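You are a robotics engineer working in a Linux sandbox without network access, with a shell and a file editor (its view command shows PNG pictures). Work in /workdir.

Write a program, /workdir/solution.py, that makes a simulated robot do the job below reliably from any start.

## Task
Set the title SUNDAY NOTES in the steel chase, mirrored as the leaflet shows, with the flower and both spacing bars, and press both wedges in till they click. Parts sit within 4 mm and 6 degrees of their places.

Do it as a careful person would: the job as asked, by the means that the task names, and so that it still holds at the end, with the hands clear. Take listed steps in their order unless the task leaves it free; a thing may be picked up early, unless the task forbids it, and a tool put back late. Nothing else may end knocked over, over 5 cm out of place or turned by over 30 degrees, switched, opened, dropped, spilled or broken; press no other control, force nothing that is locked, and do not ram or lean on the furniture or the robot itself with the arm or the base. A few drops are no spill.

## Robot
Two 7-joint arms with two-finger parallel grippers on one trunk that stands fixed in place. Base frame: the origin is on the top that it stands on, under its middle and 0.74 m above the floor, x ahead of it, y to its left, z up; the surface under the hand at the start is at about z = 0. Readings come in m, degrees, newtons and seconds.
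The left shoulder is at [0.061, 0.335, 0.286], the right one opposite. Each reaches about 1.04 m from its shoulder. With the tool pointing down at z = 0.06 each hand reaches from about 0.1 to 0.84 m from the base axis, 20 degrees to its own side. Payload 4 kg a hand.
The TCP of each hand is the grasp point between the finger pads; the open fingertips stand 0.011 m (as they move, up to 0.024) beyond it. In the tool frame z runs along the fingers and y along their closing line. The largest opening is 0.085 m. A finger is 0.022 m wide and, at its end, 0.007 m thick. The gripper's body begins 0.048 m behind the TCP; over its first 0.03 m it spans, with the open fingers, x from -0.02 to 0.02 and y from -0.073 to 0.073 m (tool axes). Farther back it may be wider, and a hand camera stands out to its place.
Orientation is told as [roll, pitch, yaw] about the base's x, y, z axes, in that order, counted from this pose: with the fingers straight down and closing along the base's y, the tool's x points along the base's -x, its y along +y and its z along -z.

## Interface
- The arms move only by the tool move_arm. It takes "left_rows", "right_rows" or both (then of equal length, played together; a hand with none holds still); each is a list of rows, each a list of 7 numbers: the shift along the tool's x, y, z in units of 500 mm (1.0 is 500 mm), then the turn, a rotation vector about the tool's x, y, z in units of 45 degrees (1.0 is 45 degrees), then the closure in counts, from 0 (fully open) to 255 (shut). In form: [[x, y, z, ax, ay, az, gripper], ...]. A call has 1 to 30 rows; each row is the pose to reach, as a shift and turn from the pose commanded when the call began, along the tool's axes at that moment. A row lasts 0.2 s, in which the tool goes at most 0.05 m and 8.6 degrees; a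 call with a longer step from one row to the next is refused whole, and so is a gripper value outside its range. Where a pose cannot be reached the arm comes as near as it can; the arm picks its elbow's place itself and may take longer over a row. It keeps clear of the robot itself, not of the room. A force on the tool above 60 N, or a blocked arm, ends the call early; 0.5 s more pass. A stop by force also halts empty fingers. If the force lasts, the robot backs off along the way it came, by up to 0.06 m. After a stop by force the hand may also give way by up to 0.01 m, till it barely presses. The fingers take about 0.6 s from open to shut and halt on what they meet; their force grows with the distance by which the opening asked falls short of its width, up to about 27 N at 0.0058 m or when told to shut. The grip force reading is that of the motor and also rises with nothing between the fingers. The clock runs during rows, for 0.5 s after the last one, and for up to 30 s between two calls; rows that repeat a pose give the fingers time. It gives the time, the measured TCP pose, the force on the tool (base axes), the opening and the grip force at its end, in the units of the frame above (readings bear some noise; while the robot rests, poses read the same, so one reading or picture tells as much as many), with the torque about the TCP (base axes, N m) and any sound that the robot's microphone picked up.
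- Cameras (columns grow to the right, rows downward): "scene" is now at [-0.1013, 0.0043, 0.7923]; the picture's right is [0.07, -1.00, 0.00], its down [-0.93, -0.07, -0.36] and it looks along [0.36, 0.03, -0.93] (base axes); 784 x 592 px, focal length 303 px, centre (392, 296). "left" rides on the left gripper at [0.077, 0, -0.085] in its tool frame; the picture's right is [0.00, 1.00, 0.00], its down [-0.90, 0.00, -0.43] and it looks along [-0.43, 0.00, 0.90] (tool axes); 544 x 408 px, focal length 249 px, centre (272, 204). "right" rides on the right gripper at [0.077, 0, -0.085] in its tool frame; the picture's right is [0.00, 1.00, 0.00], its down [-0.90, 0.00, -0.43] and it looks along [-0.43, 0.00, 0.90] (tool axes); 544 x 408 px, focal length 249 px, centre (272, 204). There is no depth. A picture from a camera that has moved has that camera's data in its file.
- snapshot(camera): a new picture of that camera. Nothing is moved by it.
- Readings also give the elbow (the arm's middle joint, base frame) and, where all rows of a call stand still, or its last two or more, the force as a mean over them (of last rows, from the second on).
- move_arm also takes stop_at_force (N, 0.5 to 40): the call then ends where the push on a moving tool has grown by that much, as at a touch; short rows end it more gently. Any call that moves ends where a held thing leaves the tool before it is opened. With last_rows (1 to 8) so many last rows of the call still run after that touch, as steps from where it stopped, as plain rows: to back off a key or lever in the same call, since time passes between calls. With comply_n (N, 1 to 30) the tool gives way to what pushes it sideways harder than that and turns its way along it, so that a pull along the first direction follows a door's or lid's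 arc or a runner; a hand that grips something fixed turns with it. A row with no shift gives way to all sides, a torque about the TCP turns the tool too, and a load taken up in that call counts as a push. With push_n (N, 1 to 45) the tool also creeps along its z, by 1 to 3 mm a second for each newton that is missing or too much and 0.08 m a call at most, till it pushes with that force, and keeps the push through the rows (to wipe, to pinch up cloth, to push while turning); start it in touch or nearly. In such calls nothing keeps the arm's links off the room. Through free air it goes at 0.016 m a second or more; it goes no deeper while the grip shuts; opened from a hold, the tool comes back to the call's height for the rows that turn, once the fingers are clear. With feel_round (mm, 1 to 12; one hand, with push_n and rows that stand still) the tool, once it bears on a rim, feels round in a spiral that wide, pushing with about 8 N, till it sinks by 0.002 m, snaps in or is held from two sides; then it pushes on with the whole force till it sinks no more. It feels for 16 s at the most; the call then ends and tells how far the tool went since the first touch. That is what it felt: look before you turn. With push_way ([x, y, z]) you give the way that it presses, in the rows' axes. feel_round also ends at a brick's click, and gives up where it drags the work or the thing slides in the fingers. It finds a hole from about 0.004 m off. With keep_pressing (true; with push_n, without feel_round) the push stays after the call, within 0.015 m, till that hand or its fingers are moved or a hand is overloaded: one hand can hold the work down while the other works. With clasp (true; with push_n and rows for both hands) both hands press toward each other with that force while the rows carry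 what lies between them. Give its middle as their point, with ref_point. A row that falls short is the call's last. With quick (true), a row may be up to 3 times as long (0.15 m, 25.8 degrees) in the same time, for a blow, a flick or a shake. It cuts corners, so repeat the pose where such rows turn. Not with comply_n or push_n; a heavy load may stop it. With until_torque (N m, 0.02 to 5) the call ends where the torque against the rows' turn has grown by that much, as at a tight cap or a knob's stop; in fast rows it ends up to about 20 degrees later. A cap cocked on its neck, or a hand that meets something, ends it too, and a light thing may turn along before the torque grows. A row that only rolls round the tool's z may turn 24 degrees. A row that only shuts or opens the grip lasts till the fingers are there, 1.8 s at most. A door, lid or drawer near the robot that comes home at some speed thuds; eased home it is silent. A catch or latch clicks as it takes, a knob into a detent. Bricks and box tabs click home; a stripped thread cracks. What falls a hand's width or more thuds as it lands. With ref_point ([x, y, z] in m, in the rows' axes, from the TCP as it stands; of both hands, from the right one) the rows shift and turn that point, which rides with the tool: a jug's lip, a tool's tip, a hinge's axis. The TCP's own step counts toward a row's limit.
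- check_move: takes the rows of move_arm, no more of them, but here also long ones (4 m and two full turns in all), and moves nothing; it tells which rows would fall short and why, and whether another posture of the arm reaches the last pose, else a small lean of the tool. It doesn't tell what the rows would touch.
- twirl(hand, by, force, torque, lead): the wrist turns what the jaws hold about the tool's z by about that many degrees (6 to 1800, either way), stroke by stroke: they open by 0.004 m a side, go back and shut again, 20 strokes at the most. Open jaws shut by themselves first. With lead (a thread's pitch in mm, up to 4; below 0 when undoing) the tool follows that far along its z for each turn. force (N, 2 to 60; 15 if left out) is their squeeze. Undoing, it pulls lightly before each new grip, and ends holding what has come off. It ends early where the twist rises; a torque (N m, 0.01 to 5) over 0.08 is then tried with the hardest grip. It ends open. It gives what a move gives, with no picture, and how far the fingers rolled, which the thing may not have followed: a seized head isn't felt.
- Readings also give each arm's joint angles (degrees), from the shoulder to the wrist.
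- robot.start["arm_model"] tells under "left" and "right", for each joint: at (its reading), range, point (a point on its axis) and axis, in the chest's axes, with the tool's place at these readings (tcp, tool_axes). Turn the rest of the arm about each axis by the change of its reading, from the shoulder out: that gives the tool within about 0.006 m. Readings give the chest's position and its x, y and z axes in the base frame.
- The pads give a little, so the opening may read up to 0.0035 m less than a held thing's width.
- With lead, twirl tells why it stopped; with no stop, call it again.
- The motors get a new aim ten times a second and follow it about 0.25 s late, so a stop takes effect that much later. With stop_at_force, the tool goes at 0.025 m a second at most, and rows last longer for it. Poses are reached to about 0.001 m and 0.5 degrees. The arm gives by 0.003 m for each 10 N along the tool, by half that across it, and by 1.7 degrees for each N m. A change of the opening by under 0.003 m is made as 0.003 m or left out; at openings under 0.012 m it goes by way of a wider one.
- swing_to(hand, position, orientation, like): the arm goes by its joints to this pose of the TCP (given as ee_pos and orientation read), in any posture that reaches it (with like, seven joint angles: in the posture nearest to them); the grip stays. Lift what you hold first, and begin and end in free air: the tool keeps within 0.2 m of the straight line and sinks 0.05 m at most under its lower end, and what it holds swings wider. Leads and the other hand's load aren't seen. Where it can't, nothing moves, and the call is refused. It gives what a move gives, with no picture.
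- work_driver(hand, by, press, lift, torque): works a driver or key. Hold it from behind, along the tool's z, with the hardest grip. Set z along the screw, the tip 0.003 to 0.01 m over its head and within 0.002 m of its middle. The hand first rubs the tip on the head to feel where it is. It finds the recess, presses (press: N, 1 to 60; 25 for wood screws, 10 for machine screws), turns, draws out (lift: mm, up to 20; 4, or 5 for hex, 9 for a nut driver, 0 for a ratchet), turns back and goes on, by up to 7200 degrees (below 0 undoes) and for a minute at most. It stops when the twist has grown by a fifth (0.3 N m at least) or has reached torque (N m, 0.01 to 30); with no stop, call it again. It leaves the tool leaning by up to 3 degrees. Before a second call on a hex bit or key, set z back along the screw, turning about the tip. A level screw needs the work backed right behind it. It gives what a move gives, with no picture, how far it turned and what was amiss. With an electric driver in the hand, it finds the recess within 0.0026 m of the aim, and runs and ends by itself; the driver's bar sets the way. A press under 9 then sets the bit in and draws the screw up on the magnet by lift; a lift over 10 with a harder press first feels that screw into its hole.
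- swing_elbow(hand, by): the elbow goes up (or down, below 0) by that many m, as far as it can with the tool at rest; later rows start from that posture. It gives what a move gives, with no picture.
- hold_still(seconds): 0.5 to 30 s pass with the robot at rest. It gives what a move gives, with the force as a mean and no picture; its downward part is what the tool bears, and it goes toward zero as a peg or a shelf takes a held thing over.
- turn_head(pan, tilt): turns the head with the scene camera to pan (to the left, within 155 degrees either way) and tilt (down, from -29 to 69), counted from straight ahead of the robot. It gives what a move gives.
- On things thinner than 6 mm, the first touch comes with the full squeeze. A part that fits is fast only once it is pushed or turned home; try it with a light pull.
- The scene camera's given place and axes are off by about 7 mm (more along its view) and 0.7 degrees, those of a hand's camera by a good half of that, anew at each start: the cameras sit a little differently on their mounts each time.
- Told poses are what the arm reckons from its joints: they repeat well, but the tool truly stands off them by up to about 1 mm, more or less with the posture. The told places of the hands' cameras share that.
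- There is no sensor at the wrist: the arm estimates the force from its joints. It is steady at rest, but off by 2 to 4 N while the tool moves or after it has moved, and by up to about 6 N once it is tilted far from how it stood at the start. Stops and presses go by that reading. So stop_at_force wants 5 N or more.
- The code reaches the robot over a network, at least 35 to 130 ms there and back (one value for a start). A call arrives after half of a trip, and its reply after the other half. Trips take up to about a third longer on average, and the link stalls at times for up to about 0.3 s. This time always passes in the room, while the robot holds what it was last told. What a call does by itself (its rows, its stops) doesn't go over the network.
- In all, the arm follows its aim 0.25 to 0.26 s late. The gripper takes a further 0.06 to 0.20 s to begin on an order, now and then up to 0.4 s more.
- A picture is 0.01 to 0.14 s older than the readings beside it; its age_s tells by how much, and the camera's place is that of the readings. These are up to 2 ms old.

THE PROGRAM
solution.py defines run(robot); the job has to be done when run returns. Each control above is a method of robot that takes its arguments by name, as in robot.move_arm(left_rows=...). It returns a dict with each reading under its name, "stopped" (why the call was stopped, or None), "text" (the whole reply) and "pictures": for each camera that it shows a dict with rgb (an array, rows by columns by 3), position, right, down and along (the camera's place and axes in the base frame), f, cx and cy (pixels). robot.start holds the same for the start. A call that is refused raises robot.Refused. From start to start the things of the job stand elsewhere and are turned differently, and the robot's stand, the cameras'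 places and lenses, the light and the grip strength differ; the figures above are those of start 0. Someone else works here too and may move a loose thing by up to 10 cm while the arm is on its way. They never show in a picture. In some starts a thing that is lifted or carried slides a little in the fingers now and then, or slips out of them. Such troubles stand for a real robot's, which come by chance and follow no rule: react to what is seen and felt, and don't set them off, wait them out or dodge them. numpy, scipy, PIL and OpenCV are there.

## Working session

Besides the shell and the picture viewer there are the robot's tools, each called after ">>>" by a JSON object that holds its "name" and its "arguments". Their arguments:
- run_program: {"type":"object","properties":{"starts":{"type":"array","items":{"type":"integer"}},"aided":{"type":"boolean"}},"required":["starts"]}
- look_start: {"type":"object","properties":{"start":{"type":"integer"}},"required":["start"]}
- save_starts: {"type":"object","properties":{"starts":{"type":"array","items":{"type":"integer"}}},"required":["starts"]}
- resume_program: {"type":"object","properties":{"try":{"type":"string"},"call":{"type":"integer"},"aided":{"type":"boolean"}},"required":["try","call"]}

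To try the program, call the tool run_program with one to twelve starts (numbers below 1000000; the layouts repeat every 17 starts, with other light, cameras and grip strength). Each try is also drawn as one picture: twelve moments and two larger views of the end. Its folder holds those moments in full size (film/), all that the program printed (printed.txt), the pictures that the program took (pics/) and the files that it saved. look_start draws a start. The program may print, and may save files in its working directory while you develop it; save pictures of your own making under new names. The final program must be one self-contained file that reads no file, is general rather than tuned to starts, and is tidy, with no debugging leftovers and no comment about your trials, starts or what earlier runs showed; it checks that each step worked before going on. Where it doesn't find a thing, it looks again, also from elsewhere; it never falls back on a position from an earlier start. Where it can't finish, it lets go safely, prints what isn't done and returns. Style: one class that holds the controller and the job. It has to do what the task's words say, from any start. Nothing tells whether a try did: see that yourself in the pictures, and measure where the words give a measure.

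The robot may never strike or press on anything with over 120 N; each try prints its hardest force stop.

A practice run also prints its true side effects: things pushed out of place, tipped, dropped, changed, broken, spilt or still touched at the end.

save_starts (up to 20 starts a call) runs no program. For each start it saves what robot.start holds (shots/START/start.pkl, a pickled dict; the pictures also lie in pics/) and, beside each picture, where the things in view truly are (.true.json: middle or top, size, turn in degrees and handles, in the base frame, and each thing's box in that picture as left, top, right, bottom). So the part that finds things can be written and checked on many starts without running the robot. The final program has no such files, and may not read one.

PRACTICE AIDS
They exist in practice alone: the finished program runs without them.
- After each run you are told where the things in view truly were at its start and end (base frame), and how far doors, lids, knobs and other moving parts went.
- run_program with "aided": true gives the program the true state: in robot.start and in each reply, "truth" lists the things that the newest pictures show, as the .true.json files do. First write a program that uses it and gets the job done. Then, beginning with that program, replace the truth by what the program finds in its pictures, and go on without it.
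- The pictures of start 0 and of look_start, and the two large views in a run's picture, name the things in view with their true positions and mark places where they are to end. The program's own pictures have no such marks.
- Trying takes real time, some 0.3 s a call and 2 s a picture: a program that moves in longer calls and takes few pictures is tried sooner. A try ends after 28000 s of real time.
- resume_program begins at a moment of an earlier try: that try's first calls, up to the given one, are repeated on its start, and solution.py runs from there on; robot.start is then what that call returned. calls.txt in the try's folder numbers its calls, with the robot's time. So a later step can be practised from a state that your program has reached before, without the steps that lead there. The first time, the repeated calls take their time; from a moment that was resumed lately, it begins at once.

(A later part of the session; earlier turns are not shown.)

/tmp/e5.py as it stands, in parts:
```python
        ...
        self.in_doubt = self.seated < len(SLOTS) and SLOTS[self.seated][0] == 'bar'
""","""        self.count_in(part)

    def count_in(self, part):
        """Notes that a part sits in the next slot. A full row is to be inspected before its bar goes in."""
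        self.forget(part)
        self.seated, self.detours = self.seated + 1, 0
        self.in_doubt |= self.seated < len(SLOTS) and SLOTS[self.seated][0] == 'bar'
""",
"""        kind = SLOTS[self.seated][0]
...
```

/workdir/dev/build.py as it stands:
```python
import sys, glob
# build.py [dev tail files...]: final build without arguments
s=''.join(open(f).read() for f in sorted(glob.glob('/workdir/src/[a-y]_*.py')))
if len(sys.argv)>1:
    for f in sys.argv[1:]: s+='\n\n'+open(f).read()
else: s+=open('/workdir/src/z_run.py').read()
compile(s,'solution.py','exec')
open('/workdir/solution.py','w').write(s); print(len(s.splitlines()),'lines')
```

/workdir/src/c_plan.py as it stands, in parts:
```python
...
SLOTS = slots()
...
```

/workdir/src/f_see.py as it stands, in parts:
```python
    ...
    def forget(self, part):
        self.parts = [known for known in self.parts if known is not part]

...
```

```bash
cd /workdir && python - <<'EOF'
s=open('/tmp/e5.py').read()
old='''""","""        self.count_in(part)

    def count_in(self, part):
        """Notes that a part sits in the next slot. A full row is to be inspected before its bar goes in."""
        self.forget(part)
        self.seated, self.detours = self.seated + 1, 0
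        self.in_doubt |= self.seated < len(SLOTS) and SLOTS[self.seated][0] == 'bar'
""",'''
new='''""",\'\'\'        self.count_in(part)

    def count_in(self, part):
        """Notes that a part sits in the next slot. A full row is to be inspected before its bar goes in."""
        self.forget(part)
        self.seated, self.detours = self.seated + 1, 0
        self.in_doubt |= self.seated < len(SLOTS) and SLOTS[self.seated][0] == 'bar'
\'\'\','''
assert old in s
open('/tmp/e5.py','w').write(s.replace(old,new))
EOF
cp -r src /tmp/src_before_e5 && python /tmp/e5.py && python dev/build.py dev/trace.py && cat src/a_head.py src/b_geom.py src/c_plan.py
```

```text
1853 lines
"""Sets SUNDAY NOTES in the chase, step by step as the leaflet shows, and locks it with both wedges.

Lengths are in metres, angles in degrees, poses are 4 x 4 matrices in the base frame. The chase's own frame lies on
the table under its middle: x points away from the red marks, y towards the leaflet. A part that sits in its place has
the same axes as the chase.
"""
from functools import cache, partial
from itertools import chain, islice, product
from types import SimpleNamespace as Record

import cv2
import numpy as np
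from numpy.linalg import inv, norm
from scipy.ndimage import map_coordinates
from scipy.spatial.transform import Rotation

HANDS = ('left', 'right')

# The robot.
UPPER_ARM, FOREARM, WRIST_LENGTH, FINGER_LINK, FULL_OPENING = 0.4208, 0.3143, 0.3095, 0.0572, 0.0853
FINGER_WIDTH = 0.022
LIMIT_MARGIN = (8, 4, 8, 6, 8, 3, 9)
FINGERS_DOWN = np.diag([-1.0, 1.0, -1.0, 1.0])
CAMERA_MOUNT = np.array([[0, -0.90279, -0.43009, 0.077], [1, 0, 0, 0], [0, -0.43009, 0.90279, -0.085], [0, 0, 0, 1]])
# Edges of one half of the open gripper that its camera sees (tool frame).
GRIPPER_EDGES = 1e-3 * np.array([
    [(10.79, 42.61, 7.94), (10.79, 48.49, 8.05)], [(-6.43, 42.5, 10), (6.73, 42.5, 10.04)],
    [(-10.03, 42.5, -19.43), (-9.97, 42.5, 6.2)], [(7.89, 55.67, -10.02), (7.98, 55.69, -22.21)],
    [(11.29, 8.19, -49.4), (11.35, 14.27, -49.43)], [(10.89, 0.62, -51.12), (10.91, 6.58, -49.53)],
    [(14.13, 26, -53.46), (13.63, 31.92, -46.5)], [(8.08, 61.25, -32.36), (8.07, 65.98, -34.09)],
    [(12.05, 74.48, -39.44), (13.47, 72.44, -45.9)]])

# The chase, and the table that it is screwed to (chase frame).
POCKET, OUTSIDE, RIM, FLOOR = (0.0771, 0.05075), (0.0907, 0.0644), 0.016, 0.004
RED_MARKS = (((-0.0883, 0.0225), (-0.0801, 0.0467)), ((-0.0883, -0.0279), (-0.0801, -0.0037)))
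TABLE = ((-0.72, -0.37), (0.73, 0.475))
LEAFLET_WIDTH, LEAFLET_LENGTH, LEAFLET_LEAN = 0.422, 0.308, 27

# Colours: mixes of the logarithms of red, green and blue, each relative to the table's colour.
TONES = {'light': (0.3, 0.5, 0.2), 'dark': (-0.3, -0.5, -0.2), 'red': (1, -1, 0), 'wood': (1, 0, -1),
         'blue': (-1, 0, 1), 'paper': (-1.5, 0.5, 2)}

# The parts; '*' is the flower.
ROWS = ('SUNDAY', 'NOTES*')
NAMES = {'*': 'flower', 'bar': 'spacing bar'}
REVERSIBLE = ('S', 'O', '*', 'bar', 'wedge', 'block')
WIDTHS = {'S': 19, 'U': 23, 'N': 25, 'D': 22, 'A': 23, 'Y': 23, 'O': 23, 'T': 22, 'E': 20, '*': 26}
HALF_SIZES = {kind: 0.0005 * np.array(size) for kind, size in
              [*((kind, (width, 32, 23)) for kind, width in WIDTHS.items()),
               ('block', (22.5, 32, 23)), ('bar', (153, 18, 14)), ('wedge', (18, 30, 34)), ('chase', (220, 170, 16))]}
RELIEF, CHAMFER = 0.0022, (0.003, 0.003, 0.008)

RESTING_SIDES = {'block': (('y', 90), ('x', 90), ('x', 180)), 'bar': (('x', 0), ('x', 90)),
                 'wedge': (('y', 90), ('x', 90), ('x', 0), ('x', 180))}

# Parts are sought on a chart of the table; they are told apart from so many pixels a metre on.
CHART_CELL, CHART_HEIGHT, LEAST_SCALE, CLOSE_LOOK = 0.002, 0.018, 700, 1050
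LEAST_AREA, FLOWER_AREA = {'block': 2.5e-4, 'wedge': 4e-4, 'bar': 5e-4}, 5.2e-4

BOARD, LOWEST_TIPS, BAR_GRIP = 0.005, 0.0062, 0.007
CARRY_HEIGHT = 0.046
VIAS = ((0, 0, 0), (0, -0.13, 0), (-0.16, -0.04, 0), (0.18, -0.04, 0), (0.11, -0.12, 0), (-0.14, 0.05, 0))
MOST_STEPS, MOST_MISHAPS = 90, 16
PARKED = np.array([0, 5, 0, 62, 0, 110, 0])


# ---------------------------------------------------------------- geometry

def frame(rot=np.eye(3), at=(0.0, 0.0, 0.0)):
    """Poses as 4 x 4 matrices; both arguments may be stacks."""
    pose = np.zeros(np.broadcast_shapes(np.shape(rot)[:-2], np.shape(at)[:-1]) + (4, 4))
    pose[..., :3, :3], pose[..., :3, 3], pose[..., 3, 3] = rot, at, 1.0
    return pose


def shift(x=0.0, y=0.0, z=0.0):
    return frame(at=(x, y, z))


def nudge(step):
    """The pose given by a shift and a rotation vector."""
    rot = Rotation.from_rotvec(step[..., 3:].reshape(-1, 3)).as_matrix()
    return frame(rot.reshape(step.shape[:-1] + (3, 3)), step[..., :3])


def turn(axis, degrees):
    return nudge(np.multiply.outer(np.radians(degrees), np.eye(6)[3 + 'xyz'.index(axis)]))


def offset(start, end):
    """Shift and rotation vector from one pose to another, in the axes of the first."""
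    step = inv(start) @ end
    vector = Rotation.from_matrix(step[..., :3, :3].reshape(-1, 3, 3)).as_rotvec()
    return np.concatenate([step[..., :3, 3], vector.reshape(step.shape[:-2] + (3,))], -1)


def apart(first, second):
    """Distance (m) and angle (degrees) between two poses."""
    step = offset(first, second)
    return norm(step[..., :3], axis=-1), np.degrees(norm(step[..., 3:], axis=-1))


def near(first, second, distance, angle):
    return bool(np.all(np.less(apart(first, second), (distance, angle))))


def yaw_of(pose):
    return np.degrees(np.arctan2(pose[1, 0], pose[0, 0]))


def mapped(pose, points):
    return np.asarray(points) @ np.swapaxes(pose[..., :3, :3], -1, -2) + pose[..., None, :3, 3]


def unit(vectors):
    return vectors / np.maximum(norm(vectors, axis=-1, keepdims=True), 1e-12)


def grid(*axes):
    return np.stack(np.meshgrid(*axes, indexing='ij'), -1).reshape(-1, len(axes))


def between(start, end, count):
    """`count` even steps from one pose to another (stacks of poses give stacks of steps)."""
    shares = np.arange(1, count + 1)[:, None] / count
    return start[..., None, :, :] @ nudge(offset(start, end)[..., None, :] * shares)


def rod(start, end, radius):
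    """A rod as a rounded box: (pose, half sizes, rounding)."""
    start, end = np.asarray(start), np.asarray(end)
    rot = Rotation.align_vectors([end - start], [(0, 0, 1)])[0].as_matrix()
    return frame(rot, (start + end) / 2), (0.0, 0.0, norm(end - start) / 2), radius


def gap(centres, radii, boxes):
    """Least distance between each set of spheres and a list of rounded boxes."""
    least = np.full(centres.shape[:-1], np.inf)
    for pose, half, rounding in boxes:
        beyond = np.abs((centres - pose[:3, 3]) @ pose[:3, :3]) - half
        distance = norm(np.maximum(beyond, 0), axis=-1) + np.minimum(beyond.max(-1), 0)
        least = np.minimum(least, distance - rounding)
    return (least - radii).min(-1)


# ---------------------------------------------------------------- arm and gripper

def arm_model(start, hand):
    told = start['arm_model'][hand]
    chest = frame(Rotation.from_matrix(np.transpose(start['chest axes'])).as_matrix(), start['chest position'])
    axes = unit(np.array(told['axis'])) @ chest[:3, :3].T
    tool = frame(Rotation.from_matrix(np.transpose(told['tool_axes'])).as_matrix(), told['tcp'])
    limits = np.array(told['range']) + np.outer(LIMIT_MARGIN, (1, -1))
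    return Record(at=np.array(told['at']), points=mapped(chest, told['point']), axes=axes, tool=chest @ tool,
                  cross=np.cross(np.eye(3), axes[:, None]), limits=limits, side=1 if hand == 'right' else -1)


def forward(arm, joints):
    """Tool poses and the joints' points and axes for (stacks of) joint angles."""
    angle = np.radians(joints - arm.at)[..., None, None]
    spin = np.eye(3) + np.sin(angle) * arm.cross + (1 - np.cos(angle)) * (arm.cross @ arm.cross)
    links = frame(spin, arm.points - (spin @ arm.points[..., None])[..., 0])
    for joint in range(1, 7):
        links[..., joint, :, :] = links[..., joint - 1, :, :] @ links[..., joint, :, :]
    points = (links[..., :3, :3] @ arm.points[..., None])[..., 0] + links[..., :3, 3]
    return links[..., 6, :, :] @ arm.tool, points, (links[..., :3, :3] @ arm.axes[..., None])[..., 0]


def track(arm, joints, paths):
    """Joint angles along tool paths, moving the joints least as the robot does, and which paths succeed."""
    joints = np.broadcast_to(joints, (len(paths), 7))
    low, high = np.minimum(arm.limits[:, 0], joints - 1), np.maximum(arm.limits[:, 1], joints + 1)
    course, fine = [], np.ones(len(paths), bool)
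    for goal in np.swapaxes(paths, 0, 1):
        for _ in range(3):
            tool, points, axes = forward(arm, joints)
            swing = np.cross(tool[:, :3, :3], goal[:, :3, :3], axis=1).sum(2) / 2
            error = np.concatenate([goal[:, :3, 3] - tool[:, :3, 3], swing], 1)
            jacobian = np.concatenate([np.cross(axes, tool[:, None, :3, 3] - points), axes], 2)
            damped = np.swapaxes(jacobian, 1, 2) @ jacobian + 1e-5 * np.eye(6)
            step = np.degrees(jacobian @ np.linalg.solve(damped, error[..., None]))[..., 0]
            joints = joints + step / np.maximum(1, np.abs(step).max(1, keepdims=True) / 20)
        fine &= (norm(error, axis=1) < 0.003) & ((joints > low) & (joints < high)).all(1)
        course.append(joints)
    return np.stack(course, 1), fine


def zyz(rot):
    """Both sets of z-y-z Euler angles (degrees) of a stack of rotations, along a new last but one axis."""
    angles = np.degrees(np.stack([np.arctan2(rot[..., 1, 2], rot[..., 0, 2]),
                                  np.arccos(np.clip(rot[..., 2, 2], -1, 1)),
                                  np.arctan2(rot[..., 2, 1], -rot[..., 2, 0])], -1))
    return np.stack([angles, (angles * (1, -1, 1) + (360, 180, 360)) % 360 - 180], -2)


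def postures(arm, goal):
    """Approximate joint angles for a tool pose, for several places of the elbow."""
    shoulder = arm.points[1]
    span = goal[:3, 3] - WRIST_LENGTH * goal[:3, 2] - shoulder
    length = norm(span)
    if not abs(UPPER_ARM - FOREARM) < length < UPPER_ARM + FOREARM:
        return np.zeros((0, 7))
    along = span / length
    sideways = unit(np.cross(along, (0, 0, 1)))
    ahead = (UPPER_ARM ** 2 - FOREARM ** 2 + length ** 2) / (2 * length)
    swivel = np.radians(np.arange(-60, 61, 15))[:, None]
    outward = np.cos(swivel) * np.cross(sideways, along) + np.sin(swivel) * sideways
    elbow = ahead * along + np.sqrt(UPPER_ARM ** 2 - ahead ** 2) * outward
    upper, lower = unit(elbow), unit(span - elbow)
    hinge = unit(np.cross(upper, lower))
    first = zyz(np.stack([np.cross(hinge, upper), hinge, upper], -1))
    last = zyz(np.stack([np.cross(hinge, lower), hinge, lower], -2) @ goal[:3, :3] * (-1, -1, 1))
    bend = np.degrees(np.arccos(upper[0] @ lower[0]))
    joints = np.array([[*a, bend, *b] for i in range(len(swivel)) for a in first[i] for b in last[i]])
    joints[:, ::2] *= arm.side * np.array([1, -1, -1, -1])
    inside = ((joints > arm.limits[:, 0] + 2) & (joints < arm.limits[:, 1] - 2)).all(1)
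    return joints[inside & (np.abs(joints[:, 2]) < 120)]


def arm_spheres(arm, joints):
    """Centres and radii of spheres that cover the outer upper arm and the forearm."""
    points = forward(arm, joints)[1][..., (1, 3, 5), :]
    weights = [(1 - t, t, 0) for t in (0.5, 0.67, 0.83)] + [(0, 1 - t, t) for t in np.linspace(0, 1, 6)]
    return np.array(weights) @ points, np.array([0.052] * 3 + [0.062] + [0.052] * 5)


def tip_reach(opening):
    """How far the fingertips stand beyond the TCP; they travel on an arc."""
    return 0.0241 - FINGER_LINK + np.sqrt(FINGER_LINK ** 2 - ((opening - 0.012) / 2) ** 2)


def shape_of(opening, load=None):
    """Spheres (tool frame) that cover fingers, gripper, camera and wrist, and points on what the hand holds."""
    opening = load.width if load else max(opening, 0.012)
    tip, pad = tip_reach(opening), opening / 2
    half = [(x, pad + y, tip, 0) for x in (-0.011, 0, 0.011) for y in (0, 0.007)]
    half += [(x, pad + 0.0065, tip - z, 0.0065) for x in (-0.0055, 0.0055) for z in (0.012, 0.024, 0.036)]
    half += [(0, pad + 0.018, tip - 0.052, 0.017), (0, 0.053, -0.058, 0.021), (0, 0.02, -0.066, 0.022),
             (-0.038, 0.014, -0.09, 0.018), (-0.038, 0.014, -0.115, 0.018), (0.058, 0.025, -0.155, 0.026),
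             (0.08, 0.008, -0.097, 0.024)]
    spheres = half + [(x, -y, z, r) for x, y, z, r in half] + [(0.045, 0, -0.105, 0.022)]
    spheres += [(0, 0, -z, 0.043) for z in (0.1, 0.14, 0.18, 0.22)] + [(0, 0, -0.265, 0.05)]
    spheres += [(*point, 0) for point in corners_of(load.kind, load.pose)] if load else []
    return Record(centres=np.array(spheres)[:, :3], radii=np.array(spheres)[:, 3], loaded=bool(load))


def raised(tools, shape, height=CARRY_HEIGHT):
    """Tool poses, lifted if need be till hand and load are above a height."""
    lowest = (mapped(tools, shape.centres)[..., 2] - shape.radii).min(-1)
    return frame(at=np.multiply.outer(np.maximum(0, height - lowest), (0, 0, 1))) @ tools


def gripper_boxes(tool, opening):
    """What of the gripper may hide things from its camera."""
    tip, pad = tip_reach(max(opening, 0.012)), opening / 2
    boxes = [((0, 0, -0.065), (0.02, 0.075, 0.018))]
    for side in (-1, 1):
        boxes += [((0, side * (pad + 0.0075), tip - 0.019), (0.012, 0.0075, 0.02)),
                  ((0, side * (pad / 2 + 0.034), (tip - 0.085) / 2), (0.02, 0.036 - pad / 3, (tip + 0.013) / 2))]
    return [(tool @ shift(*middle), half, 0) for middle, half in boxes]


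def other(hand):
    return HANDS[hand == 'left']


def effort(first, second):
    """How long the way between postures is, with 1 for a quarter turn of the shoulder."""
    return norm((first - second) * (1, 1, 1, 1, 1, 1, 0.5), axis=-1) / 90


def strain(arm, joints):
    """How awkward postures are: near the joints' ends, or with the arm twisted."""
    room = np.minimum(joints - arm.limits[:, 0], arm.limits[:, 1] - joints).min(-1)
    return np.maximum(0, 1 - room / 20) + (joints[..., 2] / 90) ** 2 + (joints[..., 4] / 120) ** 2


# ---------------------------------------------------------------- places and grasps

def slots():
    """Kind and pose (chase frame) of every part, in the leaflet's order."""
    places, wedges = [], []
    for letters, y in zip(ROWS, (POCKET[1] - 0.016, POCKET[1] - 0.066)):
        x = POCKET[0]
        for kind in letters:
            places.append((kind, shift(x - HALF_SIZES[kind][0], y, FLOOR + HALF_SIZES[kind][2])))
            x -= 2 * HALF_SIZES[kind][0]
        places.append(('bar', shift(0, y - 0.025, FLOOR + HALF_SIZES['bar'][2])))
        wedges.append(('wedge', shift((x - POCKET[0]) / 2, y, FLOOR + HALF_SIZES['wedge'][2])))
    return places + wedges


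SLOTS = slots()
HOVER = shift(z=-0.045)
STANDOFFS = [shift(x, y, -0.085) for x, y in ((-0.015, 0.04), (-0.015, -0.04), (0.02, 0.04), (0.02, -0.04), (0, 0))]
QUARTER_TURNS = frame(np.round(Rotation.create_group('O').as_matrix()))


def corners_of(kind, pose):
    return mapped(pose, grid(np.linspace(-1, 1, 7), (-1, 1), (-1, 1)) * HALF_SIZES[kind])


def grounded(kind, pose, table=0.0):
    """The pose, lifted if it would put a corner of the part into the table."""
    return shift(z=max(0, table - corners_of(kind, pose)[:, 2].min())) @ pose


def distance_to(part, new):
    """How far the middle of a new part lies outside a known one."""
    return gap(new.pose[None, :3, 3], 0, [(part.pose, HALF_SIZES[part.kind], 0)])


def loose(kind, pose):
    """A part that is thought to lie at a pose, but has not been seen well there."""
    return Record(kind=kind, pose=pose, sure=False, quality=0, looks=0, fails=0)


def boxes_of(parts):
    return [(part.pose, HALF_SIZES[part.kind], 0) for part in parts]


def twins(kind, pose):
    """The poses in which a part looks the same."""
    return [pose, pose @ turn('z', 180)] if kind in REVERSIBLE else [pose]


def face_up(part):
    return part.pose[2, 2] > 0.7


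def grasps_on(kind, box, leans, low, limit=0.011, cost=0.0):
    """Grasps that close along the y axis of a frame in a part, with the fingers leaning to point along its x axis.

    The fingers' lowest corner is `low` above the part's bottom, and their tips no farther than `limit` along x.
    """
    half = np.abs(box[:3, :3].T) @ HALF_SIZES[kind]
    for lean in leans:
        dip = FINGER_WIDTH / 2 * np.sin(np.radians(lean))
        tips = box @ shift(min(dip, limit), 0, low - half[2] + abs(dip)) @ turn('y', -lean)
        for spin in (0, 180):
            pose = tips @ turn('z', spin) @ FINGERS_DOWN @ shift(z=-tip_reach(2 * half[1]))
            yield Record(pose=pose, width=2 * half[1], box=box, cost=cost + abs(lean) / 40)


def setting_grasps(kind, slot):
    """Grasps with which the fingers stay clear of the rim and of the neighbours when a part goes into its slot."""
    grasps = []
    for lean in (0, 10, -10, 20, -20):
        if kind == 'bar':
            grasps += grasps_on(kind, np.eye(4), [lean], BAR_GRIP, 0.00022 * min(lean, 5) - 0.0735, abs(lean) / 40)
        else:
            low = 0.019 if kind == 'wedge' else 0.013 if slot[1, 3] > 0 else 0.0148
            grasps += grasps_on(kind, np.eye(4), [lean], low, HALF_SIZES[kind][0] - FINGER_WIDTH / 2 - 0.001)
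    return grasps


def moving_grasps(kind, pose):
    """Grasps for taking a part from where it lies to somewhere better, askew ones included."""
    grasps = []
    for box in QUARTER_TURNS[np.argsort(-(pose @ QUARTER_TURNS)[:, 2, 2])[:4]]:
        half = np.abs(box[:3, :3].T) @ HALF_SIZES[kind]
        if half[1] < 0.03:
            deep = max(LOWEST_TIPS, 2 * half[2] - 0.016)
            grasps += grasps_on(kind, box, (0, 15, 30, 45, 60), deep)
            grasps += grasps_on(kind, box, (0, 15), 2 * half[2] - 0.007, cost=0.6)
            for skew in (12, -12, 24, -24):
                for grasp in grasps_on(kind, box, (45, 60), deep, cost=1 + abs(skew) / 12):
                    grasp.pose = box @ turn('z', skew) @ inv(box) @ grasp.pose
                    grasps.append(grasp)
    return grasps


def rolling_grasps(kind, pose):
    """Grasps with which a part can be rolled by a quarter turn, towards standing face up."""
    grasps = []
    for box in QUARTER_TURNS[np.argsort(-(pose @ QUARTER_TURNS)[:, 2, 2])[:4]]:
        half = np.abs(box[:3, :3].T) @ HALF_SIZES[kind]
        if half[1] < 0.03 and (box[2, 0] < -0.5 or (box[2, 2] < -0.5 and abs(box[1, 1]) > 0.5)):
            for lean in (35, 55):
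                limit = half[0] - LOWEST_TIPS - FINGER_WIDTH / 2 * np.cos(np.radians(lean))
                grasps += grasps_on(kind, box, [lean], LOWEST_TIPS, limit)
    return grasps


def squared(part_in_tool):
    """How a part lies in the hand once the fingers have centred it and turned it parallel to themselves."""
    across = part_in_tool[:3, np.abs(part_in_tool[1, :3]).argmax()]
    rot = Rotation.align_vectors([(0, np.sign(across[1]), 0)], [across])[0].as_matrix()
    return frame(rot @ part_in_tool[:3, :3], part_in_tool[:3, 3] * (1, 0, 1))


def slanted(x, y, left, right):
    """A bar's pose in its slot's frame, from its shift and the heights of its ends in millimetres."""
    slope = np.degrees(np.arcsin((left - right) / (2000 * HALF_SIZES['bar'][0])))
    return shift(*0.001 * np.array([x, y, (left + right) / 2])) @ turn('y', slope)


def way_in(kind):
    """A part's way into its slot (slot frame).

    A block goes down at some distance, against the far side, and then up to its neighbour without pressing on it,
    since a row with an open side buckles.
    """
    if kind == 'bar':
        return np.array([slanted(-4, -4, 36, 36), slanted(0.8, 0, 6.5, 0)])
    if kind == 'wedge':
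        return frame(at=0.001 * np.array([(-0.2, 0, 30), (-0.2, 0, 24), (-0.2, 0, 1)]))
    return frame(at=0.001 * np.array([(-5, -4, 33), (-5, -4, 20), (-5, -4, 1), (-5, 1.2, 1), (-0.5, 0.3, 0.8)]))
```

```bash
cd /workdir && cat src/d_vision.py src/d_vparts.py
```

```text
# ---------------------------------------------------------------- pictures

def make_view(picture):
    rot = Rotation.from_matrix(np.transpose([picture['right'], picture['down'], picture['along']])).as_matrix()
    logs = np.log(cv2.GaussianBlur(picture['rgb'].astype(np.float32), (0, 0), 0.7) + 5)
    return Record(pose=frame(rot, picture['position']), f=picture['f'], logs=logs, cover=[], tones={},
                  centre=np.array([picture['cx'], picture['cy']]) - 0.5, size=np.array(logs.shape[1::-1]))


def tone(view, name):
    if name not in view.tones:
        view.tones[name] = view.logs @ np.float32(TONES[name])
    return view.tones[name]


def project(view, points):
    local = (points - view.pose[:3, 3]) @ view.pose[:3, :3]
    return local[..., :2] / np.maximum(local[..., 2:], 1e-3) * view.f + view.centre


def ground(view, pixels, height):
    """Where the rays through some pixels come down to a given height."""
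    flat = (np.asarray(pixels) - view.centre) / view.f
    rays = flat @ view.pose[:3, :2].T + view.pose[:3, 2]
    return view.pose[:3, 3] + rays * (height - view.pose[2, 3]) / np.minimum(rays[..., 2:], -1e-3)


def sample(image, pixels):
    return map_coordinates(image, [pixels[..., 1], pixels[..., 0]], order=1, mode='nearest')


def visible(view, points, boxes=()):
    """Which points lie in the picture, hidden neither by the robot nor by one of the boxes."""
    pixels, eye = project(view, points), view.pose[:3, 3]
    seen = ((pixels > 2) & (pixels < view.size - 3)).all(-1)
    for pose, half, rounding in [*view.cover, *boxes]:
        start, ray = (eye - pose[:3, 3]) @ pose[:3, :3], (points - eye) @ pose[:3, :3] + 1e-12
        middle, width = -start / ray, np.add(half, rounding) / np.abs(ray)
        enter, leave = (middle - width).max(-1), (middle + width).min(-1)
        seen &= (enter > leave) | (enter > 0.995) | (leave < 0)
    return seen


def table_colour(view, points, boxes=()):
    """The commonest colour at some points of the table."""
    pixels = np.round(project(view, points[visible(view, points, boxes)])).astype(int)
    logs = view.logs[pixels[:, 1], pixels[:, 0]]
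    hues = logs - logs.mean(1, keepdims=True)
    alike = norm(hues[:, None] - hues[::max(1, len(hues) // 100)], axis=2) < 0.05
    return np.median(logs[alike[:, alike.sum(0).argmax()]], 0)


def rectangle(low, high, height=0.0):
    return np.array([(low[0], low[1], height), (high[0], low[1], height),
                     (high[0], high[1], height), (low[0], high[1], height)])


def along(segments, spacing, margin=0.1):
    """Points and directions along line segments."""
    points, ways = [], []
    for start, end in segments:
        count = max(1, int(round(norm(end - start) / spacing)))
        points.append(start + np.outer(margin + (1 - 2 * margin) * (np.arange(count) + 0.5) / count, end - start))
        ways.append(np.tile(unit(end - start), (count, 1)))
    return np.concatenate(points), np.concatenate(ways)


def around(corners, spacing):
    return along(zip(corners, np.roll(corners, -1, 0)), spacing)


def silhouette(view, pose, corners):
    """The corners of a convex body that bound it in a view, counter-clockwise as seen."""
    pixels = project(view, mapped(pose, corners)).astype(np.float32)
    return corners[cv2.convexHull(pixels, clockwise=True, returnPoints=False)[:, 0]]


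def find_edges(view, pose, name, points, ways, reach):
    """For model points, the nearby picture edges where a tone is higher on the left: pixels, normals, strengths."""
    pixels = project(view, mapped(pose, points))
    tangents = unit(project(view, mapped(pose, points + 1e-4 * ways)) - pixels)
    normals = tangents[:, ::-1] * (1, -1)
    steps = np.arange(-reach - 1.5, reach + 1.51, 0.5)
    lines = pixels[:, None] + normals[:, None] * steps[:, None]
    strip = np.float32(lines[:, :, None] + tangents[:, None, None] * [[-1], [0], [1]]).reshape(len(lines), -1, 2)
    logs = cv2.remap(view.logs, strip, None, cv2.INTER_LINEAR, borderMode=cv2.BORDER_REPLICATE)
    logs = logs.reshape(len(lines), -1, 3, 3).mean(2)
    profile, rows = logs @ TONES[name], np.arange(len(lines))[:, None]
    slope = profile[:, 2:] - profile[:, :-2]
    rough = (slope * (1 - 0.3 * (steps[1:-1] / reach) ** 2))[:, 2:-2].argmax(1)[:, None] + 2
    colours = np.exp(logs)
    change = colours[:, 2:] - colours[:, :-2]
    steepness = (change * change[rows, rough]).sum(-1)
    best = rough - 2 + steepness[rows, np.clip(rough + np.arange(-2, 3), 1, slope.shape[1] - 2)].argmax(1)[:, None]
    before, peak, after = steepness[rows, np.clip(best + np.arange(-1, 2), 0, slope.shape[1] - 1)].T
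    fine = np.clip(0.25 * (before - after) / np.minimum(before - 2 * peak + after, -1e-9), -0.5, 0.5)
    return pixels + normals * (steps[best[:, 0] + 1] + fine)[:, None], normals, slope[rows, rough][:, 0]


def fit_edges(views, model, pose, sigma, reaches, boxes=(), prior=None, pivot=np.eye(4)):
    """Moves a model till its edges lie on those in the pictures.

    model(view, pose) lists (tone, points, directions); sigma tells how far the pose may stray from the prior, along
    and about the axes of a pivot in the model. Returns the pose and the share of the points in sight that fit.
    """
    prior = pose if prior is None else prior
    for reach in reaches:
        sets, total = [], 0
        for view in views:
            for name, points, ways in model(view, pose):
                seen = visible(view, mapped(pose, points), boxes)
                if not seen.any():
                    continue
                pixels, normals, strength = find_edges(view, pose, name, points[seen], ways[seen], reach)
                clear = strength > WEAKEST_EDGE
                sets.append((view, points[seen][clear], pixels[clear], normals[clear]))
                total += seen.sum()
        if total < 8:
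            return pose, 0.0
        for _ in range(3):
            trials = np.concatenate([[pose], pose @ PROBES])
            misses = np.concatenate([((project(view, mapped(trials, points)) - pixels) * normals).sum(-1)
                                     for view, points, pixels, normals in sets], 1)
            strays = offset(prior @ pivot, trials @ pivot) / sigma
            weights = 1 / np.sqrt(1 + (misses[0] / max(0.5, reach / 4)) ** 2) / max(1.0, reach / 3)
            errors = np.concatenate([misses * weights, strays], 1)
            pose = pose @ nudge(-1e-5 * np.linalg.lstsq((errors[1:] - errors[0]).T, errors[0], rcond=None)[0])
    return pose, (np.abs(misses[0]) < 1.0).sum() / total


PROBES = nudge(1e-5 * np.eye(6))
WEAKEST_EDGE = 0.025


def camera_mount(view):
    """A hand camera's true place on the tool, from how it sees the open gripper."""
    points, ways = along(np.concatenate([GRIPPER_EDGES[:, ::-1], GRIPPER_EDGES * (1, -1, 1)]), 0.001)
    view = Record(**{**vars(view), 'pose': CAMERA_MOUNT, 'cover': []})
    normals = unit(project(view, points + 1e-4 * ways) - project(view, points))[:, ::-1] * (3, -3)
    shifts = grid(*[np.arange(-0.0135, 0.014, 0.0015)] * 3)
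    pixels = project(view, points[::2] + shifts[:, None])
    dark = cv2.GaussianBlur(tone(view, 'dark'), (0, 0), 1.3)
    contrast = np.clip(sample(dark, pixels + normals[::2]) - sample(dark, pixels - normals[::2]), -0.5, 0.7)
    pose, share = fit_edges([view], lambda *_: [('dark', points, ways)], shift(*shifts[contrast.mean(1).argmax()]),
                            np.array([0.005] * 3 + [0.006] * 3), (5, 3, 2, 2), prior=np.eye(4))
    return inv(pose) @ CAMERA_MOUNT, share


def chase_edges(view, pose):
    body = np.concatenate([rectangle(np.negative(OUTSIDE), OUTSIDE, height) for height in (0, RIM)])
    return [('blue', *around(silhouette(view, pose, body), 0.004)),
            ('dark', *around(rectangle(np.negative(POCKET), POCKET, RIM), 0.004)),
            *[('red', *around(rectangle(*mark, RIM), 0.004)) for mark in RED_MARKS]]


def find_chase(view):
    """The chase in a wide view: a dark grey rectangle on the table's colour, with red marks at one end."""
    places = grid(np.arange(-0.1, 1.0, 0.004), np.arange(-0.8, 0.8, 0.004), [0.01]).reshape(-1, 400, 3)
    blue, light = (sample(tone(view, name), project(view, places)) for name in ('blue', 'light'))
    seen = visible(view, places)
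    steel = np.float32(seen & (blue > 0.12) & (light < -0.2))
    table = np.float32(seen & (np.abs(blue) < 0.12) & (light > -0.5))
    patch = grid(*[np.arange(-32, 33) * 0.004] * 2, [0]).reshape(65, 65, 3)
    best = (0, None)
    for yaw in range(0, 180, 6):
        beyond = (np.abs(mapped(turn('z', -yaw), patch)[..., :2]) - OUTSIDE).max(-1)
        inner, outer = np.float32(beyond < 0), np.float32((beyond > 0.004) & (beyond < 0.02))
        score = cv2.filter2D(steel, -1, inner / inner.sum()) * cv2.filter2D(table, -1, outer / outer.sum())
        if score.max() > best[0]:
            best = score.max(), shift(*places.reshape(-1, 3)[score.argmax(), :2]) @ turn('z', yaw)
    if best[0] < 0.3:
        return None
    sigma = np.array([0.01, 0.01, 0.002, 0.003, 0.003, 0.1])
    guesses = best[1] @ frame(at=grid(*[np.arange(-0.018, 0.02, 0.006)] * 2, [0]))
    pose, share = max((fit_edges([view], chase_edges, guess, sigma, (4, 2)) for guess in guesses), key=lambda fit: fit[1])
    marks = np.concatenate([around(rectangle(*mark, RIM), 0.004)[0] for mark in RED_MARKS])
    pose = max(pose, pose @ turn('z', 180),
               key=lambda twin: sample(tone(view, 'red'), project(view, mapped(twin, marks))).mean())
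    pose, share = fit_edges([view], chase_edges, pose, sigma, (3, 2))
    return pose if share > 0.5 else None


def find_leaflet(view, chase):
    """The pose of the middle of the leaflet's lower edge; its y axis points behind the leaflet."""
    lean = turn('x', 90 - LEAFLET_LEAN)
    points, ways = around(mapped(lean, rectangle((-LEAFLET_WIDTH / 2, 0), (LEAFLET_WIDTH / 2, LEAFLET_LENGTH))), 0.02)
    inward = 0.008 * np.cross(lean[:3, 2], ways)
    guesses = grid(np.arange(-0.25, 0.25, 0.008), np.arange(0.1, 0.4, 0.008), [0], np.arange(-30, 31, 3))
    poses = chase @ frame(at=guesses[:, :3]) @ turn('z', guesses[:, 3])
    inside, outside = (sample(tone(view, 'paper'), project(view, mapped(poses, points + side * inward)))
                       for side in (1, -1))
    score = np.clip(inside - outside, -0.2, 0.4).mean(1)
    return fit_edges([view], lambda *_: [('paper', points, ways)], poses[score.argmax()],
                     np.array([0.02, 0.02, 0.002, 0.01, 0.01, 0.1]), (4, 3, 2))


# ---------------------------------------------------------------- finding parts

def colour_of(kind):
    return {'bar': 'blue', 'wedge': 'red'}.get(kind, 'wood')


@cache
def body(kind):
    """Corners of a part; those of a block without its raised sign."""
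    half = HALF_SIZES[kind]
    top, bottom = (rectangle(-half, half, side * half[2]) for side in (1, -1))
    if kind == 'wedge':
        return np.concatenate([top, bottom + (0, 0, CHAMFER[2]), bottom - np.sign(bottom) * (*CHAMFER[:2], 0)])
    return np.concatenate([top - (0, 0, RELIEF * (kind != 'bar')), bottom])


@cache
def sign_of(kind):
    """A block's sign: points and directions along its outline, and the block's face at 10 and 1 pixels a millimetre."""
    loops = [np.array([point.split(',') for point in loop.split()], int) for loop in OUTLINES[kind].split('/')]
    face = np.full((10 * WIDTHS[kind], 320), 255, np.uint8)
    cv2.fillPoly(face, [loop[:, ::-1] + (160, 5 * WIDTHS[kind]) for loop in loops], 0)
    small = cv2.resize(np.float32(face), None, fx=0.1, fy=0.1, interpolation=cv2.INTER_AREA)
    corners = [np.c_[1e-4 * loop, np.full(len(loop), HALF_SIZES[kind][2])] for loop in loops]
    sides = [side for loop in corners for side in zip(loop, np.roll(loop, -1, 0)) if norm(side[1] - side[0]) > 0.0012]
    points, ways = along(sides, 0.0015)
    return Record(points=points, ways=ways, face=face, small=cv2.GaussianBlur(small, (3, 3), 0))


def part_edges(kind):
    def model(view, pose):
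        edges = [(colour_of(kind), *around(silhouette(view, pose, body(kind)), 0.004 if kind == 'bar' else 0.002))]
        eye = (inv(pose) @ view.pose)[:3, 3]
        if kind in OUTLINES and unit(eye)[2] > 0.4:
            points, ways = sign_of(kind).points, sign_of(kind).ways
            facing = (np.cross(ways, (0, 0, 1)) * (eye - points)).sum(1) > 0
            edges.append(('red' if kind == '*' else 'dark', points - np.outer(facing, (0, 0, RELIEF)), ways))
        return edges
    return model


def looseness(pose, rise, tilt):
    """How far a resting part may stray along and about its own axes."""
    upright = np.abs(pose[2, :3]) > 0.7
    return np.concatenate([np.where(upright, rise, 0.006), np.where(upright, 0.3, tilt)])


def fit_part(views, kind, pose, sigma, boxes=(), starts=((0, 0, 0),), pivot=np.eye(4)):
    """A part's pose from its edges and the share of them that fit, the best of some shifted first guesses."""
    reach = max(3, round(0.003 * views[0].f / norm(views[0].pose[:3, 3] - pose[:3, 3])))
    fits = [fit_edges(views, part_edges(kind), shift(*start) @ pose, sigma, (reach, 3, 2, 2), boxes, pose, pivot)
            for start in starts]
    return max(fits, key=lambda fit: round(fit[1], 1))


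def levelled(kind, pose):
    """The pose without tilts that are too small to tell."""
    least = {'bar': (0.0013, 0.003, 0.003), 'wedge': 0.002 if abs(pose[2, 2]) < 0.7 else 0.01}.get(kind, 0.0013)
    up = np.where(np.abs(pose[2, :3]) * HALF_SIZES[kind] < least, 0, pose[2, :3])
    return pose @ frame(Rotation.align_vectors([pose[2, :3]], [up])[0].as_matrix())


def resting(kind, rot, place):
    """The pose of a part that lies on the table or on a board, turned as given."""
    return frame(rot[..., :3, :3], (place[0], place[1], BOARD / 2 + np.abs(rot[2, :3]) @ HALF_SIZES[kind]))


def read_sign(view, place):
    """The likeliest kinds and poses of a block that stands upright near a place."""
    patch = 0.001 * grid(np.arange(-32, 33), np.arange(-35, 36), [0])
    poses = shift(place[0], place[1], 0.024) @ turn('z', np.arange(0, 360, 10))
    images = np.float32(sample(tone(view, 'light'), project(view, mapped(poses, patch)))).reshape(-1, 65, 71)
    guesses = []
    for kind in OUTLINES:
        face = sign_of(kind).small
        scores = np.array([cv2.matchTemplate(image, face, cv2.TM_CCOEFF_NORMED) for image in images])
        scores = scores[:18] if kind in REVERSIBLE else scores
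        for _ in range(3):
            yaw, *corner = np.unravel_index(scores.argmax(), scores.shape)
            middle = 0.001 * (corner + (np.array(face.shape) - (65, 71)) / 2)
            guesses.append((scores.max(), kind, poses[yaw] @ shift(*middle, -0.0105)))
            scores[np.arange(yaw - 3, yaw + 4) % len(scores)] = 0
    guesses.sort(key=lambda guess: -guess[0])
    return [(kind, pose) for score, kind, pose in guesses[:5] if score > max(0.4, guesses[0][0] - 0.12)]


def sign_match(view, kind, pose):
    """The correlation between a picture and the look of a block's face."""
    half = HALF_SIZES[kind]
    points = grid(*[np.arange(0.0004 - size, size - 0.0003, 0.0004) for size in half[:2]], [half[2] - RELIEF])
    points = points[visible(view, mapped(pose, points))]
    if len(points) < 1000:
        return 0.0
    rays = (inv(pose) @ view.pose)[:3, 3] - points
    places = points + half + np.multiply.outer(np.linspace(0, RELIEF, 4), rays / np.maximum(rays[:, 2:], 1e-3))
    expected = sample(sign_of(kind).face, 1e4 * places[..., 1::-1]).min(0)
    return np.nan_to_num(np.corrcoef(expected, sample(tone(view, 'light'), project(view, mapped(pose, points))))[0, 1])


def in_sight(view, kind, pose, boxes=()):
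    """The share of a part that a view would show, and none if it looks at it too flatly."""
    points = mapped(pose, grid(np.linspace(-1, 1, 5), (-1, 0, 1), (-1, 1)) * HALF_SIZES[kind])
    return visible(view, points, boxes).mean() * (unit(view.pose[:3, 3] - pose[:3, 3])[2] > 0.55)


def shadow(view, chart, kind, pose):
    """The polygon that a part covers on the chart of the table, in its cells."""
    places = ground(view, project(view, mapped(pose, body(kind))), CHART_HEIGHT)
    return cv2.convexHull(np.float32(mapped(inv(chart), places)[:, 1::-1] / CHART_CELL))[:, 0]


def match_outline(view, chart, votes, kind, place):
    """The likeliest poses of a part whose colour shows near a place; votes is 1 for that colour and -1 for others."""
    reach = 65 if kind == 'bar' else 26
    middle = mapped(inv(chart), [place])[0, 1::-1] / CHART_CELL
    window = cv2.getRectSubPix(votes, (2 * reach + 1, 2 * reach + 1), tuple(middle))
    guesses = []
    for side in RESTING_SIDES[kind]:
        for yaw in range(0, 180, 4 if kind == 'bar' else 10):
            pose = resting(kind, turn('z', yaw) @ turn(*side), place)
            corners = shadow(view, chart, kind, pose)
            low = np.floor(corners.min(0))
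            stamp = np.zeros(np.minimum(corners.max(0) - low + 2, 2 * reach).astype(int)[::-1], np.float32)
            cv2.fillConvexPoly(stamp, np.int32(np.round(16 * (corners - low))), 1, shift=4)
            _, score, _, corner = cv2.minMaxLoc(cv2.matchTemplate(window, stamp, cv2.TM_CCORR))
            slide = (corner + middle - reach - low)[::-1] * CHART_CELL
            guesses.append((score, side, yaw, shift(*chart[:3, :2] @ slide) @ pose))
    guesses.sort(key=lambda guess: -guess[0])
    chosen = []
    for score, side, yaw, pose in guesses:
        new = all(side != taken[0] or abs((yaw - taken[1] + 90) % 180 - 90) > 45 for taken in chosen)
        if new and guesses[0][0] - score <= 0.4 * abs(guesses[0][0]):
            chosen.append((side, yaw, pose))
    return [pose for *_, pose in chosen]


def inkiness(view, pose, points, boxes=()):
    """How much some points of a block look like its sign rather than like wood or the table."""
    points = mapped(pose, points)
    pixels = project(view, points[visible(view, points, boxes)])
    dark, wood, red = (sample(tone(view, name), pixels) for name in ('dark', 'wood', 'red'))
    return np.mean(((dark > 0.3) & (wood < 0.1)) | (red > 0.6)) if len(pixels) > 10 else 0.15


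def overlap(view, kind, pose, boxes):
    """How well a block's outline and the patch of wood there cover each other, from 0 to 1; ink counts for neither."""
    corners = project(view, mapped(pose, silhouette(view, pose, body(kind))))
    scale = view.f / norm(view.pose[:3, 3] - pose[:3, 3])
    pixels = corners.mean(0) + scale * grid(*[np.arange(-0.035, 0.035, 0.001)] * 2)
    outward = unit(np.roll(corners, -1, 0) - corners)[:, ::-1] * (-1, 1)
    beyond = ((pixels[:, None] - corners) * outward).sum(-1).max(1) / scale
    counted = (beyond < 0.009) & visible(view, ground(view, pixels, BOARD), boxes)
    wood, dark = (sample(tone(view, name), pixels) for name in ('wood', 'dark'))
    wooden = counted & (wood > 0.35 * np.percentile(wood[beyond < 0], 80))
    inside = counted & (beyond < 0) & (wooden | (dark < 0.3))
    return (inside & wooden).sum() / max(1, (inside | wooden).sum())


def judged(view, kind, pose, boxes):
    """A guess at a part, fitted to a view: its pose, whether it fits and is sure, and how good the view was."""
    pose, share = fit_part([view], kind, pose, looseness(pose, 0.002, 0.02 if kind == 'wedge' else 0.1), boxes)
    match = sign_match(view, kind, pose) if kind in OUTLINES else share
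    sight = view.pose[:3, 3] - pose[:3, 3]
    part = Record(kind=kind, pose=levelled(kind, pose), fits=share > 0.55 and match > 0.7, merit=match + share / 4,
                  quality=view.f / norm(sight) * unit(sight)[2] ** 2)
    part.merit += 0.15 * (kind == 'bar' and face_up(part))
    part.merit -= (kind == 'wedge') * (0.15 * (pose[2, 2] < -0.7) + 0.08 * (abs(pose[2, 1]) > 0.7))
    if kind == 'block':
        face, cover = 0.001 * grid(np.arange(-6, 7, 2), np.arange(-10, 11, 2), [10.7]), overlap(view, kind, pose, boxes)
        ink = inkiness(view, pose, face, [(pose @ shift(z=-0.002), HALF_SIZES[kind] - (0, 0, 0.002), 0)])
        part.merit += ink - 8 * max(0, 0.88 - cover)
        part.quality *= 0.8 + ink
        part.fits = share > 0.5 and cover > 0.85 and part.quality > CLOSE_LOOK \
            and inkiness(view, frame(at=pose[:3, 3]), face * (1, 0.6, 1)) < 0.2
    part.sure = part.fits and in_sight(view, kind, pose, boxes) > 0.85
    return part


def identify(view, chart, votes, kind, place, boxes):
    """The part that shows near a place."""
    if view.f / norm(view.pose[:3, 3] - place) < LEAST_SCALE:
        return Record(kind=kind, pose=match_outline(view, chart, votes, kind, place)[0], sure=False, quality=0)
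    if kind == 'block':
        fits = [fit for fit in (judged(view, *guess, boxes) for guess in read_sign(view, place)) if fit.fits]
        if fits:
            return max(fits, key=lambda fit: fit.merit)
    poses = match_outline(view, chart, votes, kind, place)
    if kind != 'bar':
        poses += [pose @ turn('x', 180) for pose in poses if abs(pose[2, 2]) < 0.5]
    return max((judged(view, kind, pose, boxes) for pose in poses), key=lambda fit: fit.merit)


def blobs(mask):
    """The connected pieces of a mask, largest first, each as the indices of its cells."""
    _, labels, stats, _ = cv2.connectedComponentsWithStats(mask)
    cells = np.argwhere(labels)
    order = 1 + np.argsort(-stats[1:, cv2.CC_STAT_AREA])
    return [cells[labels[tuple(cells.T)] == label] for label in order[:40]]


def colour_masks(view, places, seen):
    """Which cells of the chart show a block, a wedge or a bar."""
    pixels = np.float32(project(view, places))
    wood, red, blue = (cv2.remap(tone(view, name), pixels, None, cv2.INTER_LINEAR) for name in ('wood', 'red', 'blue'))
    tinted, reddish = seen & (red < 0.55) & (wood > 1.4 * red), np.uint8(seen & (red > 0.55))
    near_wood = cv2.dilate(np.uint8(tinted & (wood > 0.22)), np.ones((15, 15)))
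    wooden = near_wood * (tinted & (wood > 0.12))
    for cells in blobs(reddish):
        if len(cells) * CHART_CELL ** 2 < FLOWER_AREA:
            wooden[tuple(cells.T)], reddish[tuple(cells.T)] = 1, 0
    wooden = cv2.morphologyEx(wooden, cv2.MORPH_CLOSE, cv2.getStructuringElement(cv2.MORPH_ELLIPSE, (9, 9)))
    wooden = cv2.morphologyEx(wooden, cv2.MORPH_OPEN, np.ones((5, 5)))
    for cells in blobs(wooden):
        if cells.min() < 10 or (wooden.shape - cells).min() < 10:
            wooden[tuple(cells.T)] = 0
    return {'wedge': reddish, 'block': wooden, 'bar': np.uint8(seen & (blue > 0.65))}


def find_parts(view, chase, boxes, known=()):
    """All parts that show on the table, except in or behind some boxes; known parts are left out too."""
    chart = chase @ shift(*TABLE[0], CHART_HEIGHT)
    places = mapped(chart, grid(*[np.arange(0, high - low, CHART_CELL) for low, high in zip(*TABLE)], [0]))
    places = places.reshape(int(np.ceil((TABLE[1][0] - TABLE[0][0]) / CHART_CELL)), -1, 3)
    marks = [(chase @ shift(*np.mean(mark, 0), RIM), (*np.ptp(mark, axis=0) / 2, 0), 0.004) for mark in RED_MARKS]
    coarse = places[1::3, 1::3]
    seen = visible(view, coarse, [*boxes, *marks]) & (unit(view.pose[:3, 3] - coarse)[..., 2] > 0.4)
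    seen = cv2.erode(cv2.resize(np.uint8(seen), places.shape[1::-1], interpolation=cv2.INTER_NEAREST), None) > 0
    masks, parts = colour_masks(view, places, seen), []

    def strike(part):
        corners = np.int32(np.round(shadow(view, chart, part.kind, part.pose)))
        for mask in masks.values():
            cv2.fillConvexPoly(mask, corners, 0)
            cv2.polylines(mask, [corners], True, 0, 3)

    for part in known:
        strike(part)
    for kind, mask in masks.items():
        for _ in range(20):
            cells = next(iter(blobs(mask)), [])
            if len(cells) * CHART_CELL ** 2 < LEAST_AREA[kind]:
                break
            cell = cells[norm(cells - cells.mean(0), axis=1).argmin()]
            votes = np.float32(seen * (2.0 * mask - 1))
            parts.append(identify(view, chart, votes, kind, places[tuple(cell)], [*boxes, *boxes_of(known)]))
            strike(parts[-1])
            cv2.circle(mask, cell[::-1].tolist(), 4, 0, -1)
    return parts
```

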